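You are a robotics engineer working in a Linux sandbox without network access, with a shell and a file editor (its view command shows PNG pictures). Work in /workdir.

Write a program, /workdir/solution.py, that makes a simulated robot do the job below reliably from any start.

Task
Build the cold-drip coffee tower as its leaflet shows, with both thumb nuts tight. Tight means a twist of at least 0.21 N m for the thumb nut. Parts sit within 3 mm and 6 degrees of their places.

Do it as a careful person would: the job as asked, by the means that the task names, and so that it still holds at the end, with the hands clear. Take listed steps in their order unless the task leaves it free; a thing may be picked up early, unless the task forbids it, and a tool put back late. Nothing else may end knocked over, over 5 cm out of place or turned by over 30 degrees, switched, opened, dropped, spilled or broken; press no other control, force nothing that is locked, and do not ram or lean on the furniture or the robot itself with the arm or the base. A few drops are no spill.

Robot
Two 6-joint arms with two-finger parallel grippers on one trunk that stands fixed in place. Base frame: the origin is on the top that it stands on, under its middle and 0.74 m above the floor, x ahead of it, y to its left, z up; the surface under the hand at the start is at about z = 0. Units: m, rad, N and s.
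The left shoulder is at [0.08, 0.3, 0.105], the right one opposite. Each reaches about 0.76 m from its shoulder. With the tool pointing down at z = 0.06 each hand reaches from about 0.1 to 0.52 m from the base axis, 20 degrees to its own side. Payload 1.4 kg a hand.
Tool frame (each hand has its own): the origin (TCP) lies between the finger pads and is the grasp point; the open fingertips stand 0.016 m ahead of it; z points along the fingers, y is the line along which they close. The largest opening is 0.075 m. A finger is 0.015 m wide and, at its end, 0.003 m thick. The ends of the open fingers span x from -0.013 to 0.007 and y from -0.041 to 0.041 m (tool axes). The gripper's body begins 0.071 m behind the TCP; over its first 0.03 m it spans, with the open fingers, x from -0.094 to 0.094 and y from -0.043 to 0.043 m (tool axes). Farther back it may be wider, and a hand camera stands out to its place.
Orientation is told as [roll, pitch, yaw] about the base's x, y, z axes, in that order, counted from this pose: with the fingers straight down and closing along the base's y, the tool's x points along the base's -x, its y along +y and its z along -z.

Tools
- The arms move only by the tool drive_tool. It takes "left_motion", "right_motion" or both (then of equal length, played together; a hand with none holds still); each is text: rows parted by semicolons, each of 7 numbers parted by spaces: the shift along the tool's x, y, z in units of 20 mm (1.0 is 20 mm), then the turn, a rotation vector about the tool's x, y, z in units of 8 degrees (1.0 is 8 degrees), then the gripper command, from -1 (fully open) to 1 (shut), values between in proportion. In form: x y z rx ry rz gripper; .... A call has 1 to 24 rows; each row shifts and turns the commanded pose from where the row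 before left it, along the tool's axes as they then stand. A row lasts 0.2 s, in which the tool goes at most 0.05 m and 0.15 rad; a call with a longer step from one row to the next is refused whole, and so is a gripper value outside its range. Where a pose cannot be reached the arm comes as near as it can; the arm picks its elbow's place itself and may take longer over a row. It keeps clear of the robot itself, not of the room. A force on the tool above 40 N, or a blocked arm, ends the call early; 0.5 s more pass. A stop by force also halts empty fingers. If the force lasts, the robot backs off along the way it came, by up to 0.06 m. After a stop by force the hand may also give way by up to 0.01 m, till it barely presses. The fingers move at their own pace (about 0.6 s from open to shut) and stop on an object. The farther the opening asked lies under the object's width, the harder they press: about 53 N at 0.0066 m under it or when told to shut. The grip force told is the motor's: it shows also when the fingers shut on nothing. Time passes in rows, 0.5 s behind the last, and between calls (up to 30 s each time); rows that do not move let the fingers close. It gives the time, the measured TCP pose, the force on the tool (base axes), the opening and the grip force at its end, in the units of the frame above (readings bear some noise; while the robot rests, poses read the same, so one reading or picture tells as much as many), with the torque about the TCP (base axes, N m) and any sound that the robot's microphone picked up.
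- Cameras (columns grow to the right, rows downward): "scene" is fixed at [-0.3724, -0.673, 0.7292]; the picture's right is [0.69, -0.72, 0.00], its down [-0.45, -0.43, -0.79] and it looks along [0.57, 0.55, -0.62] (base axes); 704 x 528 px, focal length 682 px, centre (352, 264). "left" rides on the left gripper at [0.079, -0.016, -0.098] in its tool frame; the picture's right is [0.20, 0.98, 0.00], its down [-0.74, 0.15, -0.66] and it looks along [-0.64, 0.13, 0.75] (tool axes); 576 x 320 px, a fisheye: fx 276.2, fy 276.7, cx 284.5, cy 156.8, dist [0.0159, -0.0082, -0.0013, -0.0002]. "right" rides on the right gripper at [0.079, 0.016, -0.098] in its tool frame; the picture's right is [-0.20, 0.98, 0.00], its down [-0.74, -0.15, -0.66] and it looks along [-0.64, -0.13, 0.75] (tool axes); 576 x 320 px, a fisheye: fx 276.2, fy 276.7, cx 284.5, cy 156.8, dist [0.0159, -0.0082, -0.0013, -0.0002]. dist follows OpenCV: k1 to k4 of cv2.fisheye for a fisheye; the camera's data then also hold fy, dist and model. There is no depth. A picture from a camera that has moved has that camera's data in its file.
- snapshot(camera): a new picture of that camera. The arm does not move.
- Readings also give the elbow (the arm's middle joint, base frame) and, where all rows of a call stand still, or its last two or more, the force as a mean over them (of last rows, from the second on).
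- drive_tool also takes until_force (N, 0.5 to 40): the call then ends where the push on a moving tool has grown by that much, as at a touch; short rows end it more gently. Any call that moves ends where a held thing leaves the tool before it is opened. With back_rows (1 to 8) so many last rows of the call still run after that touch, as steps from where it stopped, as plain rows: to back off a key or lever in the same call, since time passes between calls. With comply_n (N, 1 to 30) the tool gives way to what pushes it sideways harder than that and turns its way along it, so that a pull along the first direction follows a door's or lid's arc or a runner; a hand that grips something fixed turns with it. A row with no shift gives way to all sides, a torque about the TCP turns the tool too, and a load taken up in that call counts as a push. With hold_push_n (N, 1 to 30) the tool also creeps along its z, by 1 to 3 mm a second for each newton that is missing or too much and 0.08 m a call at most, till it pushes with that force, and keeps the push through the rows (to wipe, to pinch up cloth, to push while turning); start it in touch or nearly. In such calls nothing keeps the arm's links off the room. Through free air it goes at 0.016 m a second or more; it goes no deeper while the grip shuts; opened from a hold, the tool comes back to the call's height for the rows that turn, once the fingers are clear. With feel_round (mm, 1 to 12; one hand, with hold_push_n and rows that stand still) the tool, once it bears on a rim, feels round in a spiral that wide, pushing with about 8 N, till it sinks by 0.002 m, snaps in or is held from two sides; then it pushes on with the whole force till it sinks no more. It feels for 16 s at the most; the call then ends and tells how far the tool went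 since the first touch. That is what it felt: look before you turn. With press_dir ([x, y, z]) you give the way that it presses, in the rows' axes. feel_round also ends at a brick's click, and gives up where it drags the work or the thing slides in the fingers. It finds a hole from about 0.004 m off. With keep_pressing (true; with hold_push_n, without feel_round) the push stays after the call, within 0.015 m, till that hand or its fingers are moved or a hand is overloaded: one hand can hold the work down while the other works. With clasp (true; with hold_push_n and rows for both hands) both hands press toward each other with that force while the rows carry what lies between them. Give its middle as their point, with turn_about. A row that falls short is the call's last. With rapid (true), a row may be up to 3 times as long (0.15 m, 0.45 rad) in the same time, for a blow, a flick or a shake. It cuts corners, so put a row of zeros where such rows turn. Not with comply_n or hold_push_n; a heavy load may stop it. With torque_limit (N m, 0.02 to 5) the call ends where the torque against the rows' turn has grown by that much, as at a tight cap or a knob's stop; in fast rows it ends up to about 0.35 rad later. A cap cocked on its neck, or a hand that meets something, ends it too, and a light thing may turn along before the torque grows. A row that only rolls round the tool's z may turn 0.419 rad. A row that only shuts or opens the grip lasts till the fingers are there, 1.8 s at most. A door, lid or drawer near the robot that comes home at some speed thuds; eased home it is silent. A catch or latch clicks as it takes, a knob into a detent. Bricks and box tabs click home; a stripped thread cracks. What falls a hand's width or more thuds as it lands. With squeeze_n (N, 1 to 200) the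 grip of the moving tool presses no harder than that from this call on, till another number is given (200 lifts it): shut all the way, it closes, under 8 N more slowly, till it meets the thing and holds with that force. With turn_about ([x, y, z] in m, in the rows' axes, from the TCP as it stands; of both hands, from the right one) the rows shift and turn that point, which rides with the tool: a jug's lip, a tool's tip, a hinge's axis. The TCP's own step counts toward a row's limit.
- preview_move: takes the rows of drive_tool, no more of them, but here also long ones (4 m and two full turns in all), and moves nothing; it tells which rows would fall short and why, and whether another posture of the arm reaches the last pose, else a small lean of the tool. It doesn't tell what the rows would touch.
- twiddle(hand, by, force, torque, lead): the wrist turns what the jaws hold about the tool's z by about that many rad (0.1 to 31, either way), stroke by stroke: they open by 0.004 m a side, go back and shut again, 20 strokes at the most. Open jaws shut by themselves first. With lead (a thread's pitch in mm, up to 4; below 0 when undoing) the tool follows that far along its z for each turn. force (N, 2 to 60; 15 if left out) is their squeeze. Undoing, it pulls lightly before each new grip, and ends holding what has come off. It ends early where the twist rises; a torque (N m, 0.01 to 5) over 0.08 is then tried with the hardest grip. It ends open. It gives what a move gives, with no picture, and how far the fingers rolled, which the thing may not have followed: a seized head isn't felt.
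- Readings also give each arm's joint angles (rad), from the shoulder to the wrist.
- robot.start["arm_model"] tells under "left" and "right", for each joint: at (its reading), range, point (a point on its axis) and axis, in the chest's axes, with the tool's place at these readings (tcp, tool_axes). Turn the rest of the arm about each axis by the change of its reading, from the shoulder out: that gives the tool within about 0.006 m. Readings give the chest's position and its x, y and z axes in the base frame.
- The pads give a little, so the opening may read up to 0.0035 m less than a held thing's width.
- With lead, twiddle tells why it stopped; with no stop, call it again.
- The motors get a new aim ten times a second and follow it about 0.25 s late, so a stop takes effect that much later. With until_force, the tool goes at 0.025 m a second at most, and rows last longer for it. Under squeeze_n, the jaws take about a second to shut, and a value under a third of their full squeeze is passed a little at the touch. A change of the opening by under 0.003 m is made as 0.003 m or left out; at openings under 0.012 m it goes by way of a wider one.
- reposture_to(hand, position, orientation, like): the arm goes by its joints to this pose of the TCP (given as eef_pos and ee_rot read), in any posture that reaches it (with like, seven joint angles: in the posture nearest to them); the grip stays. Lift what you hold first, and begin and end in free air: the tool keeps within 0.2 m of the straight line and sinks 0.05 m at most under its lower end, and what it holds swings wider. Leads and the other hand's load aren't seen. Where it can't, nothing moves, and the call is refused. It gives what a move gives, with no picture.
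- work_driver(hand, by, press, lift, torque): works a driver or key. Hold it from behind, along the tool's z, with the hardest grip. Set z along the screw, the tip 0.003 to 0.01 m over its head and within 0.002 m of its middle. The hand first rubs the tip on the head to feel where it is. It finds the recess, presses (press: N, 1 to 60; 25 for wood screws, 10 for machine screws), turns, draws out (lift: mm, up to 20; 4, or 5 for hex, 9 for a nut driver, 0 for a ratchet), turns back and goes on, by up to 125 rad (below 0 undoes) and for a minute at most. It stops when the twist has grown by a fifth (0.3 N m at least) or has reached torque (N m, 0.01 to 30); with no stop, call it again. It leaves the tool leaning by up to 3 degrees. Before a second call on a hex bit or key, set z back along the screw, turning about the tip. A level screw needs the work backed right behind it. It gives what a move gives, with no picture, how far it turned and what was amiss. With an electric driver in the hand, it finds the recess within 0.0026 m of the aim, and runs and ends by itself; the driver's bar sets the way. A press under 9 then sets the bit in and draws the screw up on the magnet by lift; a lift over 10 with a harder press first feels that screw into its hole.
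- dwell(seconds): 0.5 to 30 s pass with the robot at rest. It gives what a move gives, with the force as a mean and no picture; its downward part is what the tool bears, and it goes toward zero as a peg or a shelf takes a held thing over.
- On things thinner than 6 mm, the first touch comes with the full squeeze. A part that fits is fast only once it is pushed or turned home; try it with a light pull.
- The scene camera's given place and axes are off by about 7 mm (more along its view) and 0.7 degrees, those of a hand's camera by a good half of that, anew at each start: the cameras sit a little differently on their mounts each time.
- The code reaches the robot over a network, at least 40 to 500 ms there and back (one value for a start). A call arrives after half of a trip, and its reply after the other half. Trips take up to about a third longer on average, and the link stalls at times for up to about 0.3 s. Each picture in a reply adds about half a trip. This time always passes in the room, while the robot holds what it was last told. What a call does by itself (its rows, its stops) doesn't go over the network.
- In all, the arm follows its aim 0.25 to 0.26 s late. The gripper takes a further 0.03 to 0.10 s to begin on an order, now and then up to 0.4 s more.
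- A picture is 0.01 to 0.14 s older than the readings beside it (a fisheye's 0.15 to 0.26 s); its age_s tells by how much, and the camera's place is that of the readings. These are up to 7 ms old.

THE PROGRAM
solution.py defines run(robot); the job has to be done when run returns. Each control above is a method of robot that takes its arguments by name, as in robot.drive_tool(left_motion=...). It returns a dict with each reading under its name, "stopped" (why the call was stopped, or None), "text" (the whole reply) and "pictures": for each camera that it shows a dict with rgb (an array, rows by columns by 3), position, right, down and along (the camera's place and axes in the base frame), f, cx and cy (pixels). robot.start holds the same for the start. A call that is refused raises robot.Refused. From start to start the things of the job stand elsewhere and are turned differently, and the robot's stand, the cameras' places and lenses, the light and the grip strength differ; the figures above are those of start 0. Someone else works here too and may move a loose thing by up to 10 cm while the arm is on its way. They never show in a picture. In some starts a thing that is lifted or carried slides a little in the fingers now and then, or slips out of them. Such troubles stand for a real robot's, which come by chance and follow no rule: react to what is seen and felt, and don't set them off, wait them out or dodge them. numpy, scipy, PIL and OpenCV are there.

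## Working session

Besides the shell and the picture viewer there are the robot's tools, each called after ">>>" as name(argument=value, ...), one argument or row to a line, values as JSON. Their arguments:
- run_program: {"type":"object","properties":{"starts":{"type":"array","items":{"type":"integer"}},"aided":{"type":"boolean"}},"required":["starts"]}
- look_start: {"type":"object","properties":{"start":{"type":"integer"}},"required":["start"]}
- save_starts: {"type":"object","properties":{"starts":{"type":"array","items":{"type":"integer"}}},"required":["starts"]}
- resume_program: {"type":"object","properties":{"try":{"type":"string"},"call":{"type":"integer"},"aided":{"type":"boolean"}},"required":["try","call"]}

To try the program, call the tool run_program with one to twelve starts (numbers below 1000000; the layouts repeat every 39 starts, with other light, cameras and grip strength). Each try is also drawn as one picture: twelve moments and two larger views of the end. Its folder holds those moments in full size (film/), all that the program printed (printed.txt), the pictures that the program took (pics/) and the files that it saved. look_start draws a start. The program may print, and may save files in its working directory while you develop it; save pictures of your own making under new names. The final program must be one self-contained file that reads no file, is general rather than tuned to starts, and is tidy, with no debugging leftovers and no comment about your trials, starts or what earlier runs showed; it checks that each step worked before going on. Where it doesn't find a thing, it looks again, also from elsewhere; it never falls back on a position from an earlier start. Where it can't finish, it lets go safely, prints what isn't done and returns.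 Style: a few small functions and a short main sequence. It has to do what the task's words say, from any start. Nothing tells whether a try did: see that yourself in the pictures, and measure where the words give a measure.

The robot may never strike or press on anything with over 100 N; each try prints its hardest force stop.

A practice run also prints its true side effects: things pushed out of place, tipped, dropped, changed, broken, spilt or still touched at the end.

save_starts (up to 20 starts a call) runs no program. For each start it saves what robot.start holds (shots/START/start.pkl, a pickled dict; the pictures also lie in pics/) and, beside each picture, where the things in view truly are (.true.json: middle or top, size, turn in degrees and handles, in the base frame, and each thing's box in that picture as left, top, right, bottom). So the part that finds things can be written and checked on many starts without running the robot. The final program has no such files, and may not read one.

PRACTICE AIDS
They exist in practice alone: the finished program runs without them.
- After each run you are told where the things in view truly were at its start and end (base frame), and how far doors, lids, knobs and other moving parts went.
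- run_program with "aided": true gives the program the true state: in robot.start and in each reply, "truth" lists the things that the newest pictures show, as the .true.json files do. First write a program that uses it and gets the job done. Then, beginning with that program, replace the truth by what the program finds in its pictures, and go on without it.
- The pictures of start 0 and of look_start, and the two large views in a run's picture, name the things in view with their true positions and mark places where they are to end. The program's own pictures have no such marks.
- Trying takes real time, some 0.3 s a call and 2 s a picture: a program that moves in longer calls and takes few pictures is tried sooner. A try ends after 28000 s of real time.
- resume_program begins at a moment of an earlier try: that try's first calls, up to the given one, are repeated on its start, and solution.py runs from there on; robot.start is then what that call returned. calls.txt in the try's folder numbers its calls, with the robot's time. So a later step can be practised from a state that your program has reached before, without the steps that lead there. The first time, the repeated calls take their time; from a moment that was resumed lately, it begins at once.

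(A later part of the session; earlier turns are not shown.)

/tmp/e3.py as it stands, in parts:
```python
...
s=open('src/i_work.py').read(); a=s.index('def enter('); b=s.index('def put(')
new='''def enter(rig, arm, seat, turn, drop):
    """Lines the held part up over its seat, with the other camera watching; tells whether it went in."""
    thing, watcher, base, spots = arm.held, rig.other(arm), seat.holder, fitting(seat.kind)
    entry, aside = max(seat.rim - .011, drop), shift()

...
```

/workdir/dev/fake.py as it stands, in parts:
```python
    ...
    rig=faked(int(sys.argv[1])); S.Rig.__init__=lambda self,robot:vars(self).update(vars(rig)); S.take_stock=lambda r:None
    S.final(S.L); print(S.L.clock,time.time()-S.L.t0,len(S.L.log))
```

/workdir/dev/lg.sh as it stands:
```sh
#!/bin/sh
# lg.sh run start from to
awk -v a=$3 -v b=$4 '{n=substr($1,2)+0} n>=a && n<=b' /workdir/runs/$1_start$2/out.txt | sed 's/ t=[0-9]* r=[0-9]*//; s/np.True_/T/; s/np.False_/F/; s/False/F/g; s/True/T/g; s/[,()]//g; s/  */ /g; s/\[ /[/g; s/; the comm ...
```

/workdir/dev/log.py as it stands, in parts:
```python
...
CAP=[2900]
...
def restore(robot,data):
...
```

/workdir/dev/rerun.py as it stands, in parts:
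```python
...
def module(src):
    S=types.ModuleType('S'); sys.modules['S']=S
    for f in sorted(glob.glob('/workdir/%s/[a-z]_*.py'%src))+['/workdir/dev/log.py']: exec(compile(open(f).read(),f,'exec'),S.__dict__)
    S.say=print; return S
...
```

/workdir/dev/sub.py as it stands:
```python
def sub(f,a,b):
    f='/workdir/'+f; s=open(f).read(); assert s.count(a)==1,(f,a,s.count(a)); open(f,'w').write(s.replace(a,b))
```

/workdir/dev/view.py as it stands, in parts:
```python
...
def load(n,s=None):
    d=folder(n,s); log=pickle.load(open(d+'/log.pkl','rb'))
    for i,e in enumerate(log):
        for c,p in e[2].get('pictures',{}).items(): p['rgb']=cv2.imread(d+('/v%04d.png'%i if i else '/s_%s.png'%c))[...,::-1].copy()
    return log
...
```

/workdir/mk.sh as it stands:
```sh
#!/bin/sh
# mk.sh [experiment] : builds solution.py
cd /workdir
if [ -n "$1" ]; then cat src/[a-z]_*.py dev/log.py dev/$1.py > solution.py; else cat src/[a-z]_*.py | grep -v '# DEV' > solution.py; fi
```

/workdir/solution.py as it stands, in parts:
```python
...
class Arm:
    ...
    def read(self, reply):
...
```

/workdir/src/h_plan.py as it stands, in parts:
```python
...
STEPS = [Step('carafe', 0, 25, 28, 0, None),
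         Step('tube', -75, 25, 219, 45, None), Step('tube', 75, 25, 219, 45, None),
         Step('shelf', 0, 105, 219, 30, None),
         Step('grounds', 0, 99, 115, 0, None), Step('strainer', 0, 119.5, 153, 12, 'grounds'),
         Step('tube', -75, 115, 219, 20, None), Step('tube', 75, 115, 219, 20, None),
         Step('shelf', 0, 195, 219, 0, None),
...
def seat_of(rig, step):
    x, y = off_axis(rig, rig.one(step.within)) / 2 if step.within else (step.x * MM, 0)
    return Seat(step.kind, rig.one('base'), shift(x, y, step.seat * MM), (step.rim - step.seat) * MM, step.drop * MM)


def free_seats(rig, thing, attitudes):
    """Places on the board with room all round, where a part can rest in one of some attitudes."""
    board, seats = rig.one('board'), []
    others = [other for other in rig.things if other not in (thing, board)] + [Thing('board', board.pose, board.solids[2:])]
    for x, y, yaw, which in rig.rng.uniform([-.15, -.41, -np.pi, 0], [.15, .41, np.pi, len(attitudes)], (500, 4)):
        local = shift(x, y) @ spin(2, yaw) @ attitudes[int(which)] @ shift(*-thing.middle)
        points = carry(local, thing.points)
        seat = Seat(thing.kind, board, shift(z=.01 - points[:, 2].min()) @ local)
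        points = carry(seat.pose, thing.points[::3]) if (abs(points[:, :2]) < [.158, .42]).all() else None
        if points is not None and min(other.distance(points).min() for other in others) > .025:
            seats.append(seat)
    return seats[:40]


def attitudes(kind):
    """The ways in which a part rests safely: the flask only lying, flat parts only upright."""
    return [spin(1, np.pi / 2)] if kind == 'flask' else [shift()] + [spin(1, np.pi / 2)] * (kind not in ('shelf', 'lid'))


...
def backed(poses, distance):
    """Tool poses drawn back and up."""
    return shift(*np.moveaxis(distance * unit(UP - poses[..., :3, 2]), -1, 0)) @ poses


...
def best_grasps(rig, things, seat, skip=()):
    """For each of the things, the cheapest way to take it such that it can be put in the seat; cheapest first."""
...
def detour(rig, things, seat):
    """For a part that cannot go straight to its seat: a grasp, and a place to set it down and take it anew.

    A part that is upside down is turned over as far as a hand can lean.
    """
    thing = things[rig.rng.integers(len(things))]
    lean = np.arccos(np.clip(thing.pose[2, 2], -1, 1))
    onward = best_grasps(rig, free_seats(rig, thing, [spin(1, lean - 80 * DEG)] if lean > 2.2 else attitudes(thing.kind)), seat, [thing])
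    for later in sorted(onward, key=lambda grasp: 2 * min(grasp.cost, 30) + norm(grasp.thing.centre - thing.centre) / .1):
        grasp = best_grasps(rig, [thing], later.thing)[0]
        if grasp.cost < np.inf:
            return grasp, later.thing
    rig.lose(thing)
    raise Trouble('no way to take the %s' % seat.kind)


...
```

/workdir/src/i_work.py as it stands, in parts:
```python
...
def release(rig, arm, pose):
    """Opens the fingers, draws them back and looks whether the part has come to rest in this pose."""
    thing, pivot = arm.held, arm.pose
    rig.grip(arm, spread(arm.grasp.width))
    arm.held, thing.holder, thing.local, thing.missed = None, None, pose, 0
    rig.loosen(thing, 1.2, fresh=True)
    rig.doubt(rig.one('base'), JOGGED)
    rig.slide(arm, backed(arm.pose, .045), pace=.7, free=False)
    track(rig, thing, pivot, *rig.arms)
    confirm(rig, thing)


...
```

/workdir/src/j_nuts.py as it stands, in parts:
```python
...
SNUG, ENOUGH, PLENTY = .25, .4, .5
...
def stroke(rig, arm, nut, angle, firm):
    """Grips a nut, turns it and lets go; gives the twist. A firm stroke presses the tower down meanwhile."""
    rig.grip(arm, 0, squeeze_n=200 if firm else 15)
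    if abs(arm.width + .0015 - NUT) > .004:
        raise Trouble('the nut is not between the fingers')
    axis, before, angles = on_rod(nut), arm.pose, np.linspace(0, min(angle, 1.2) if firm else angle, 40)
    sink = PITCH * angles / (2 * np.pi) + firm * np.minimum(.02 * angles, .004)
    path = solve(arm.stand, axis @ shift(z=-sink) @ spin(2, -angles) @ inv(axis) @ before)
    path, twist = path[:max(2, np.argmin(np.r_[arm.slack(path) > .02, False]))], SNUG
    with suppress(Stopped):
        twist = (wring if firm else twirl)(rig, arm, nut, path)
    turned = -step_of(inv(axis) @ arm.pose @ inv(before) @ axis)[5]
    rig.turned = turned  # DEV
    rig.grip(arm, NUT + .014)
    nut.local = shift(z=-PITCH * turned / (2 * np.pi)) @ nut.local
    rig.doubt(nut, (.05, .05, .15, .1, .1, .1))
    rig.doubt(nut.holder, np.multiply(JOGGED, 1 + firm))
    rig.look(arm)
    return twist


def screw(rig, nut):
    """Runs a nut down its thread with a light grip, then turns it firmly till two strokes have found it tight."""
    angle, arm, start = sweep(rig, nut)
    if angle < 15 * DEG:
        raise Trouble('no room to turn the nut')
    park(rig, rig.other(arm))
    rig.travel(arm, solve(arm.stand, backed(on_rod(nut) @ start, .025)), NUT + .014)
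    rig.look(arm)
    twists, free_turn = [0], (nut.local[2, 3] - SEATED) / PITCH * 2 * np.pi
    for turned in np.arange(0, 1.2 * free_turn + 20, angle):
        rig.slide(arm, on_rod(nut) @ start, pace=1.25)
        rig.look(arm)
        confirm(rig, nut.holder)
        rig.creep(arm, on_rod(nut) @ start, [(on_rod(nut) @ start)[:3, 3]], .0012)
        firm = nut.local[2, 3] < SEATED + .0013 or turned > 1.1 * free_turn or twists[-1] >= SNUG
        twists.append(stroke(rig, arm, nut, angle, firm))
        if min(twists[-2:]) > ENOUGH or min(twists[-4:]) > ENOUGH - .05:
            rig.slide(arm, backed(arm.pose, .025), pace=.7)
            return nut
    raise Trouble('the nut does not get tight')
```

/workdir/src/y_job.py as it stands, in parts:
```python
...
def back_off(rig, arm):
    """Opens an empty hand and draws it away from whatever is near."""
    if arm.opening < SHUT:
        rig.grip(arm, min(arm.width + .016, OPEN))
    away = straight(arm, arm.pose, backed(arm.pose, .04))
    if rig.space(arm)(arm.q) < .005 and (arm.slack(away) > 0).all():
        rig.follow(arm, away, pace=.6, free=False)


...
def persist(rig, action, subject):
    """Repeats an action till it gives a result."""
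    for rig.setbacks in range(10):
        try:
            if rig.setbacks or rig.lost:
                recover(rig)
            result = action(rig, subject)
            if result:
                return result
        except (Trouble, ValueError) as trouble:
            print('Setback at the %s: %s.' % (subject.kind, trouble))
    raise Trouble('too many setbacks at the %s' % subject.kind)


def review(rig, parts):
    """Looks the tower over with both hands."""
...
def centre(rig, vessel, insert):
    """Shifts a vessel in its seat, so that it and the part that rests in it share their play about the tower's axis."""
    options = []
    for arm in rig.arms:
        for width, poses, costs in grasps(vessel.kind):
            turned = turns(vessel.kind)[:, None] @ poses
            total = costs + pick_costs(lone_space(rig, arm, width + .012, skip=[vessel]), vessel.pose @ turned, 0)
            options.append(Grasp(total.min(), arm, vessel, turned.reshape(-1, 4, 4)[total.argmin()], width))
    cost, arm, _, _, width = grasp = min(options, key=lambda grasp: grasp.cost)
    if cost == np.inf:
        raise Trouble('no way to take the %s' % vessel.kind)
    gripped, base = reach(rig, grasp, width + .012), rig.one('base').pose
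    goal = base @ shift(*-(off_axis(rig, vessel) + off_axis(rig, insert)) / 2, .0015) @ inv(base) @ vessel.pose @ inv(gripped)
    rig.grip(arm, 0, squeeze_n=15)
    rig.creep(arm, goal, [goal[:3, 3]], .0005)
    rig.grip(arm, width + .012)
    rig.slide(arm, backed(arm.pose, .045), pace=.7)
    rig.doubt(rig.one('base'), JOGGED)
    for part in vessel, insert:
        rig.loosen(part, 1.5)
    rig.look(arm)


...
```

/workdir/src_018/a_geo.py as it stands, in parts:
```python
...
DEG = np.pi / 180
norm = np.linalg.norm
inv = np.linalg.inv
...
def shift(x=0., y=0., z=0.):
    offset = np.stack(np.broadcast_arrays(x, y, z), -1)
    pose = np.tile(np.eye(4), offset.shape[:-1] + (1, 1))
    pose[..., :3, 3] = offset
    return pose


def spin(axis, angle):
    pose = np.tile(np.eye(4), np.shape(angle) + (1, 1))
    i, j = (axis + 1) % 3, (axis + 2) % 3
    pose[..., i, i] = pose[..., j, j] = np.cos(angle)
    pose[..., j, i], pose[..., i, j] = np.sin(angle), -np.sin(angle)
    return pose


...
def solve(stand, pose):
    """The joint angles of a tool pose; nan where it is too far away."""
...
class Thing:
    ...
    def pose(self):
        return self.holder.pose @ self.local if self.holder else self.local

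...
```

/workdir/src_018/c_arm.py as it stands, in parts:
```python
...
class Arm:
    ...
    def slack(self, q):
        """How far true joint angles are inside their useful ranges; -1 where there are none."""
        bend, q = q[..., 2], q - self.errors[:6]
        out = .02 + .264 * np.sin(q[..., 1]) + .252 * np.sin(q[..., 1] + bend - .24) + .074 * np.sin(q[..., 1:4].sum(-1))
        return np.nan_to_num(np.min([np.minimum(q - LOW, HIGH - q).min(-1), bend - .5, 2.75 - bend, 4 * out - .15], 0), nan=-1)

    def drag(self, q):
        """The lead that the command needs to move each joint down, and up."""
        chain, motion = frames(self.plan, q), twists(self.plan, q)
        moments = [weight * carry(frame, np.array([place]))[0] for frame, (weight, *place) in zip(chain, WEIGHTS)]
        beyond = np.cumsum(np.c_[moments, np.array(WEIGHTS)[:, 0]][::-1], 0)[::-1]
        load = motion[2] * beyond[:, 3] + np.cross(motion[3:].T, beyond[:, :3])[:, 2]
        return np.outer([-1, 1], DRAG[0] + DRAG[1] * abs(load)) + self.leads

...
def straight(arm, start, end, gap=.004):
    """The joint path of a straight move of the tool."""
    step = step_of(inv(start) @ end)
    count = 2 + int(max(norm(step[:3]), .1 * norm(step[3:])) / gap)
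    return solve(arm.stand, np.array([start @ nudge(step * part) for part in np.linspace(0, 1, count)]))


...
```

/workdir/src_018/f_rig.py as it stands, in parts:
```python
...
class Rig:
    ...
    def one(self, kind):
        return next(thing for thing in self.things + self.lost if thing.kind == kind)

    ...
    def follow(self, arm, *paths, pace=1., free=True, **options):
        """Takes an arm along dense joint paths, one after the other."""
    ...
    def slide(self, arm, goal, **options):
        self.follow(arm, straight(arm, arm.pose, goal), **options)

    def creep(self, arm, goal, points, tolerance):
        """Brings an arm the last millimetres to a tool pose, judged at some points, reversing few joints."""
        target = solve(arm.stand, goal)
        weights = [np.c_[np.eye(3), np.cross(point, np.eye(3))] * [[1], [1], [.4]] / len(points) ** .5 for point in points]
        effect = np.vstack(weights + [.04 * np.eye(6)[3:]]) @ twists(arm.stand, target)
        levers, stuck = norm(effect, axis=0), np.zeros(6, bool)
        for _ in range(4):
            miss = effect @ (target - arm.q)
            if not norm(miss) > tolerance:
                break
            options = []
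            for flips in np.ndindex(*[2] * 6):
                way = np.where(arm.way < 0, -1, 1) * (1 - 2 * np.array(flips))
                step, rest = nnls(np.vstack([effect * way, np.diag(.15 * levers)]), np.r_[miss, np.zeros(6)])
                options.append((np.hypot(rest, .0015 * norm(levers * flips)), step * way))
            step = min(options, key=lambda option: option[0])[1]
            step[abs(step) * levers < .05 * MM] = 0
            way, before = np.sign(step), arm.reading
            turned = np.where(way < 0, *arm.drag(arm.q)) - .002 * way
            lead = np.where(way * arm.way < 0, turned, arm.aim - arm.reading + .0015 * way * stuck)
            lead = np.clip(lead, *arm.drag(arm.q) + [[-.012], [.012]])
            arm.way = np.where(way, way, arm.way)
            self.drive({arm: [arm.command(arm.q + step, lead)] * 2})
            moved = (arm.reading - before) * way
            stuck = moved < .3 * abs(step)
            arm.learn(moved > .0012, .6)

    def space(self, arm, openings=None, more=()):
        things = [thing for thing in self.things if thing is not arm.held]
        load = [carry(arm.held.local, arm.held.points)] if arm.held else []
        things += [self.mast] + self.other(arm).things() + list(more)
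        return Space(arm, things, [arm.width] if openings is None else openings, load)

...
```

```bash
cd /workdir; dev/lg.sh 018 55 180 373 150 | grep -v 'creep\|slide miss\|grip [lr]\|look' | cut -c1-140; dev/lg.sh 018 55 804 900 150 | grep -v 'creep\|slide miss\|grip [lr]\|look' | cut -c1-140; grep -h "DONE.*setbacks [2-9]" runs/018_start*/out.txt | cut -c1-70
```

```text
[195] ENTERED T
[198] RELEASE off [0.7 -0.5 3.0 -0.2 -0.3 0.4]
[202] DONE mount tube setbacks 2 err[3.8 0.1 -1.5] tilt 0.4/0 [-76. -1.6 25. ]
[202] CHECKPOINT 2 cpu 130 MB 328
[202] TAKE tube right cost 2.6 at [5.507 -2.0044 66.6294] t 65
[222] held off plan [0.9 0.1 0.6 -0.1 1.1 0.1]
[222] ENTER tube drop 0.0
[259] ENTERED T
[262] RELEASE off [-1.1 1.1 1.4 -0.6 -0.5 -0.5]
[266] DONE mount tube setbacks 0 err[6.5 -6.7 -0.1] tilt 1.4/0 [74.4 -0.4 26.2]
[266] CHECKPOINT 3 cpu 141 MB 328
[266] TAKE shelf left cost 2.1 at [-58. 0. 22.] t 0
[282] held off plan [-0.3 0.1 0.1 -0.1 -0.4 0.2]
[282] SET DOWN
[286] RELEASE off [-0.4 -1.8 -0.5 -0.3 -0.1 -0.1]
[290] RECOVER 1
[290] TAKE shelf left cost 2.5 at [45. 0. 22.] t 0
[301] held off plan [-0.9 0.1 -2.3 0.0 0.1 0.3]
[301] SET DOWN
[305] RELEASE off [2.0 0.6 -0.4 -0.1 -0.2 0.1]
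[309] RECOVER 2
[309] TAKE shelf left cost 2.7 at [-58. 0. 22.] t 0
[322] held off plan [-0.6 0.0 0.5 -0.0 -1.2 0.1]
[322] SET DOWN
[326] RELEASE off [-0.3 0.1 -0.2 0.0 -0.2 0.0]
[330] RECOVER 3
[330] TAKE shelf left cost 3.2 at [-45. 0. 22.] t 0
[342] held off plan [1.1 -0.1 -1.4 0.2 -0.2 0.2]
[342] SET DOWN
[347] RELEASE off [0.9 -0.7 -0.5 0.2 0.2 -0.0]
[351] RECOVER 4
[351] TAKE shelf left cost 7.3 at [12.9371 26.6096 19.0177] t 40
[365] held off plan [1.4 0.1 0.7 -0.4 0.3 -1.8]
[365] SET DOWN
[369] RELEASE off [2.0 1.7 -0.8 0.2 -0.0 -0.1]
[373] RECOVER 5
[373] LOSE shelf 0 np.int64134 np.float640.808287351404659 err[-11.1 -13.5 -0.7] tilt 0.2/0 yaw -21.4/162.0
[373] PRINT Setback at the shelf: no way to take the shelf. 
[373] RECOVER 6
[804] LOSE shelf 21.302813241017283 np.int64199 np.float640.10752001169516565 err[-11.1 -25. -0.2] tilt 0.8/0 yaw -19.8/-16.0
[804] PRINT Setback at the shelf: the shelf is not where it was. 
[804] RECOVER 4
[854] STOCK lost [] board 0.66? ; leaflet 0.56 ; base 0.53 err[4.1 -3.3 -1.2] tilt 0.1/0 yaw 32.9/35.0; flask 0.64 err[1.8 -11.7 -0.2] tilt 
[854] TAKE shelf right cost 5.0 at [-20.0267 21.5775 19.6179] t 35
[866] held off plan [-0.6 0.1 -0.2 -0.7 -0.1 -1.4]
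[866] ENTER shelf drop 0.0
[879] ENTERED T
[882] RELEASE off [0.4 -0.3 1.0 -0.1 -0.3 -0.1]
[886] DONE mount shelf setbacks 4 err[5.7 -1.9 -1. ] tilt 0.1/0 yaw 32.5/35.0 [0.3 -0.4 195.5]
[886] CHECKPOINT 9 cpu 280 MB 449
[886] INSPECT nut err[-12.2 -3.6 0.4] tilt 0.3/0
[896] INSPECTED nut err[-12.9 -3.6 1.2] tilt 0.0/0
[896] INSPECT nut err[-0.9 -13.9 -0.4] tilt 0.3/0
[202 t=406 r=1097] DONE mount tube setbacks 2 err[ 3.8  0.1 -1.5] tilt
[465 t=890 r=2003] DONE mount shelf setbacks 6 err[ 4.9 -3.1  0.1] til
[886 t=1666 r=3218] DONE mount shelf setbacks 4 err[ 5.7 -1.9 -1. ] ti
[735 t=1262 r=3939] DONE mount nut setbacks 3 err[-7.4 -3.2  0.3] tilt
```

```bash
cd /workdir; export OMP_NUM_THREADS=1 OPENBLAS_NUM_THREADS=1; cat > /tmp/t2.py <<'EOF'
import sys,time; sys.path.insert(0,'/workdir/dev')
from rerun import *
S=module('src')
rig,parts=S.restore(None,pickle.load(open('/workdir/runs/018_start55/ck_3.pkl','rb')))
step=S.STEPS[3]; seat=S.seat_of(rig,step); th=[t for t in rig.things if t.kind=='shelf']
for t in rig.things: print(t.kind,t.centre.round(2),end='; ')
print()
for k in range(3):
  t=th[k%2]; t0=time.time(); seats=S.free_seats(rig,t,S.attitudes('shelf')); on=S.best_grasps(rig,seats,seat,[t]); print('seats',len(seats),'time',time.time()-t0,t.centre)
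  for g in on:
    if g.cost<np.inf:
        h=S.best_grasps(rig,[t],g.thing)[0]
        print('  ',g.thing.centre[:2].round(2),round(np.degrees(np.arctan2(*g.thing.pose[1::-1,0]))),g.arm.name,'%.1f'%g.cost,'first %.1f'%h.cost)
  print([tuple(s.centre[:2].round(2)) for s in seats],time.time()-t0)
EOF
python /tmp/t2.py 2>&1 | sed 's/np.float64//g'
```

```text
board [0.31 0.12 0.02]; leaflet [0.63 0.45 0.13]; base [0.2  0.11 0.12]; shelf [0.33 0.39 0.01]; shelf [0.22 0.42 0.01]; flask [0.37 0.04 0.05]; grounds [0.36 0.52 0.04]; carafe [0.2  0.11 0.07]; lid [0.49 0.1  0.02]; strainer [0.42 0.29 0.03]; tube [ 0.26 -0.04  0.05]; tube [0.26 0.15 0.08]; nut [ 0.19 -0.23  0.02]; tube [0.13 0.06 0.08]; nut [ 0.43 -0.02  0.02]; tube [ 0.29 -0.14  0.02]; 
seats 19 time 1.819143295288086 [0.325  0.3851 0.0149]
[((0.41), (0.4)), ((0.32), (0.36)), ((0.33), (0.37)), ((0.34), (0.29)), ((0.36), (0.36)), ((0.33), (0.31)), ((0.41), (0.45)), ((0.41), (0.44)), ((0.33), (0.32)), ((0.37), (0.38)), ((0.32), (0.31)), ((0.34), (0.22)), ((0.32), (0.29)), ((0.34), (0.3)), ((0.32), (0.36)), ((0.33), (0.27)), ((0.37), (0.41)), ((0.33), (0.3)), ((0.28), (0.33))] 1.8196203708648682
seats 6 time 1.3241677284240723 [0.2175 0.4161 0.0145]
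   [ 0.34 -0.24] 18 right 4.1 first inf
[((0.34), (-0.24)), ((0.37), (0.17)), ((0.23), (0.45)), ((0.24), (0.33)), ((0.38), (0.21)), ((0.22), (0.36))] 1.96881103515625
seats 17 time 1.5363163948059082 [0.325  0.3851 0.0149]
   [ 0.34 -0.24] 6 right 4.1 first 6.5
   [0.29 0.29] 16 right 7.1 first 1.9
[((0.34), (-0.24)), ((0.38), (0.21)), ((0.38), (0.21)), ((0.34), (0.33)), ((0.32), (0.33)), ((0.34), (0.2)), ((0.31), (0.28)), ((0.37), (0.39)), ((0.26), (0.28)), ((0.28), (0.29)), ((0.29), (0.29)), ((0.41), (0.39)), ((0.33), (0.34)), ((0.33), (0.31)), ((0.34), (0.26)), ((0.37), (0.37)), ((0.38), (0.39))] 3.1831371784210205
```

```bash
cd /workdir; export OMP_NUM_THREADS=1 OPENBLAS_NUM_THREADS=1; cat > /tmp/e3.py <<'EOF'
import sys; sys.path.insert(0,'/workdir/dev')
from sub import sub
sub('src/h_plan.py','''len(attitudes)], (500, 4)):''','''len(attitudes)], (3000, 4)):''')
sub('src/h_plan.py','''            seats.append(seat)
    return seats[:40]''','''            seats.append(seat)
            if len(seats) == 40:
                break
    return seats''')
sub('src/h_plan.py','''    lean = np.arccos(np.clip(thing.pose[2, 2], -1, 1))
    onward = best_grasps(rig, free_seats(rig, thing, [spin(1, lean - 80 * DEG)] if lean > 2.2 else attitudes(thing.kind)), seat, [thing])
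    for later in sorted(onward, key=lambda grasp: 2 * min(grasp.cost, 30) + norm(grasp.thing.centre - thing.centre) / .1):
        grasp = best_grasps(rig, [thing], later.thing)[0]
        if grasp.cost < np.inf:
            return grasp, later.thing
''','''    lean, halfway = np.arccos(np.clip(thing.pose[2, 2], -1, 1)), (thing.centre + seat.centre) / 2
    for limit in 12, 12, 30, 30, np.inf:
        onward = best_grasps(rig, free_seats(rig, thing, [spin(1, lean - 80 * DEG)] if lean > 2.2 else attitudes(thing.kind)), seat, [thing])
        onward.sort(key=lambda grasp: 2 * min(grasp.cost, 30) + norm(grasp.thing.centre - halfway) / .1)
        for stopover in [grasp.thing for grasp in onward if grasp.cost <= limit]:
            grasp = best_grasps(rig, [thing], stopover)[0]
            if grasp.cost < np.inf:
                return grasp, stopover
''')
sub('src/c_arm.py','''    def drag(self, q):''','''    def within_reach(self, path):
        """A joint path as far as the arm can follow it."""
        return path[:max(2, np.argmin(np.r_[self.slack(path) > .02, False]))]

    def drag(self, q):''')
sub('src/f_rig.py','''    def creep(self, arm, goal, points, tolerance):''','''    def retreat(self, arm, distance):
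        """Draws a hand back and up, as far as the arm allows."""
        self.follow(arm, arm.within_reach(straight(arm, arm.pose, backed(arm.pose, distance))), pace=.7, free=False)

    def creep(self, arm, goal, points, tolerance):''')
sub('src/i_work.py','''    rig.slide(arm, backed(arm.pose, .045), pace=.7, free=False)
''','''    rig.retreat(arm, .045)
''')
sub('src/j_nuts.py','''    path = solve(arm.stand, axis @ shift(z=-sink) @ spin(2, -angles) @ inv(axis) @ before)
    path, twist = path[:max(2, np.argmin(np.r_[arm.slack(path) > .02, False]))], SNUG
''','''    path, twist = arm.within_reach(solve(arm.stand, axis @ shift(z=-sink) @ spin(2, -angles) @ inv(axis) @ before)), SNUG
''')
sub('src/j_nuts.py','''rig.slide(arm, backed(arm.pose, .025), pace=.7)''','''rig.retreat(arm, .025)''')
sub('src/y_job.py','''rig.slide(arm, backed(arm.pose, .045), pace=.7)''','''rig.retreat(arm, .045)''')
sub('src/y_job.py','''    away = straight(arm, arm.pose, backed(arm.pose, .04))
    if rig.space(arm)(arm.q) < .005 and (arm.slack(away) > 0).all():
        rig.follow(arm, away, pace=.6, free=False)''','''    if rig.space(arm)(arm.q) < .005:
        rig.retreat(arm, .04)''')
sub('src/y_job.py','in range(10):','in range(14):')
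EOF
python /tmp/e3.py; cat > /tmp/t2.py <<'EOF'
import sys,time; sys.path.insert(0,'/workdir/dev')
from rerun import *
S=module('src')
rig,parts=S.restore(None,pickle.load(open('/workdir/runs/018_start55/ck_3.pkl','rb')))
step=S.STEPS[3]; seat=S.seat_of(rig,step); th=[t for t in rig.things if t.kind=='shelf']
for k in range(8):
    t0=time.time(); g,s=S.detour(rig,th,seat); print(g.thing.centre.round(2),g.arm.name,g.cost,s.centre.round(2),S.best_grasps(rig,[s],seat,[g.thing])[0].cost,time.time()-t0)
EOF
python /tmp/t2.py
```

```text
[0.33 0.39 0.01] left 2.5375562895114685 [0.24 0.28 0.01] 8.04173911602684 5.438794136047363
[0.22 0.42 0.01] left 6.382349436293332 [ 0.37 -0.22  0.02] 4.082557429702307 12.27654242515564
[0.22 0.42 0.01] left 2.0583050222978407 [0.38 0.19 0.02] 4.094653441793243 26.114726781845093
[0.33 0.39 0.01] left 6.052932794933785 [ 0.34 -0.23  0.02] 4.082557429702273 4.363914966583252
[0.22 0.42 0.01] left 2.05830502229783 [0.39 0.21 0.02] 4.094653441793278 5.04245662689209
[0.22 0.42 0.01] left 2.0583050222978247 [0.38 0.22 0.01] 4.094653441793319 4.996435642242432
[0.22 0.42 0.01] left 2.058305022297815 [0.39 0.19 0.02] 4.0946534417932074 5.217766284942627
[0.22 0.42 0.01] left 2.0583050222978283 [0.38 0.21 0.01] 4.094653441793291 30.784546375274658
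```

```bash
cd /workdir; export OMP_NUM_THREADS=1 OPENBLAS_NUM_THREADS=1; cat > /tmp/e4.py <<'EOF'
import sys; sys.path.insert(0,'/workdir/dev')
from sub import sub
sub('src/c_arm.py','''        return path[:max(2, np.argmin(np.r_[self.slack(path) > .02, False]))]''','''        slack = self.slack(path)
        return path[:max(2, np.argmin(np.r_[slack > min(.02, slack[0] - .02), False]))]''')
EOF
python /tmp/e4.py; cat > dev/x19.py <<'EOF'
CAP[0]=3600
real_finish=finish
def finish(rig,parts):
    review(rig,parts)
    for step in STEPS:
        if step.within:
            try: centre(rig,rig.one(step.within),parts[step])
            except Trouble as trouble:
                print('Setback at the %s: %s.' % (step.within, trouble))
                for arm in rig.arms: back_off(rig,arm)
            if step.kind=='strainer': review(rig,parts)
    return real_finish(rig,parts)
EOF
cat dev/layouts.py | head -12; sed -i 's/    S.final(S.L); print/    if len(sys.argv)>2: exec(open("\/workdir\/dev\/%s.py"%sys.argv[2]).read(),S.__dict__)\n    S.final(S.L); print/' dev/fake.py; (time python dev/fake.py 5 x19) 2>&1 | tail; grep -v "look\|slide\|creep\|grip" /tmp/fk/out.txt | tail -22 | cut -c1-200
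```

```text
import sys,json,glob; sys.path.insert(0,'/workdir/dev')
from replay import *
def truth(n):
    T={}
    fs=sorted(glob.glob('/workdir/shots/%d/pics/*.true.json'%n))
    out=[]
    for f in fs:
        for t in json.load(open(f))['things']:
            if not any(u['name']==t['name'] and u['centre']==t['centre'] for u in out): out.append(t)
    return out
if __name__=='__main__':
    ims=[]
The tower is built.
1300.7999999999997 89.73773789405823 751

real	1m30.623s
user	1m28.599s
sys	0m0.295s
[591 t=934 r=73] TAKE flask right cost 1.0 at [-0.5868 -0.4924 47.3572] t 40
[607 t=960 r=73]   held off plan [-0.2, 0.0, -0.1, -0.0, -0.5, -0.0]
[607 t=960 r=73]  ENTER flask drop 0.0
[621 t=982 r=75]  ENTERED True
[621 t=982 r=75]  RELEASE off [0.3, 1.2, -1.0, 0.0, -0.1, -0.1]
[625 t=986 r=75] DONE mount flask setbacks 0  [  0.   -0.  184.5]
[625 t=986 r=75] CHECKPOINT 14 cpu 75 MB 128
[625 t=986 r=76] TAKE lid right cost 3.3 at [-7.0826 -2.5779 32.019 ] t 50
[639 t=1010 r=76]   held off plan [-1.1, 0.0, -0.2, -0.0, -0.0, -0.0]
[639 t=1010 r=76]  ENTER lid drop 0.0
[654 t=1032 r=77]  ENTERED True
[654 t=1032 r=77]  RELEASE off [0.8, 0.5, -1.2, 0.1, -0.0, 0.1]
[658 t=1036 r=77] DONE mount lid setbacks 0  [  0.  -0. 256.]
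[658 t=1036 r=77] CHECKPOINT 15 cpu 76 MB 128
[677 t=1099 r=79] REVIEW None carafe [0. 0. 0.] m0; tube [-0. -0.  0.] m0; tube [ 0. -0. -0.] m0; shelf [ 0. -0.  0.] m0; grounds [ 0. -0.  0.] m0; strainer [ 0. -0.  0.] m0; tube [ 0. -0. -0.] m0; tu
[677 t=1099 r=79] CENTRE grounds [ 0. -0.]  strainer [ 0. -0.] 
[694 t=1131 r=82]  CENTRED grounds [ 0. -0.]  strainer [ 0. -0.] 
[712 t=1197 r=87] REVIEW None carafe [0. 0. 0.] m0; tube [-0. -0.  0.] m0; tube [ 0. -0. -0.] m0; shelf [ 0. -0.  0.] m0; grounds [ 0. -0.  0.] m0; strainer [ 0. -0.  0.] m0; tube [ 0. -0. -0.] m0; tu
[712 t=1197 r=87] CENTRE flask [ 0. -0.]  lid [ 0. -0.] 
[729 t=1225 r=88]  CENTRED flask [ 0. -0.]  lid [ 0. -0.] 
[749 t=1295 r=90] REVIEW None carafe [0. 0. 0.] m0; tube [-0. -0.  0.] m0; tube [ 0. -0. -0.] m0; shelf [ 0. -0.  0.] m0; grounds [ 0. -0.  0.] m0; strainer [ 0. -0.  0.] m0; tube [ 0. -0. -0.] m0; tu
[750 t=1301 r=90] PRINT The tower is built. 
```

```bash
cd /workdir; rm -rf src_019; cp -r src src_019; ./mk.sh x19; python -c "import ast;ast.parse(open('solution.py').read())"; df -h /workdir | tail -1
```

```text
/dev/vda        252G  7.6G   74G  10% /
```

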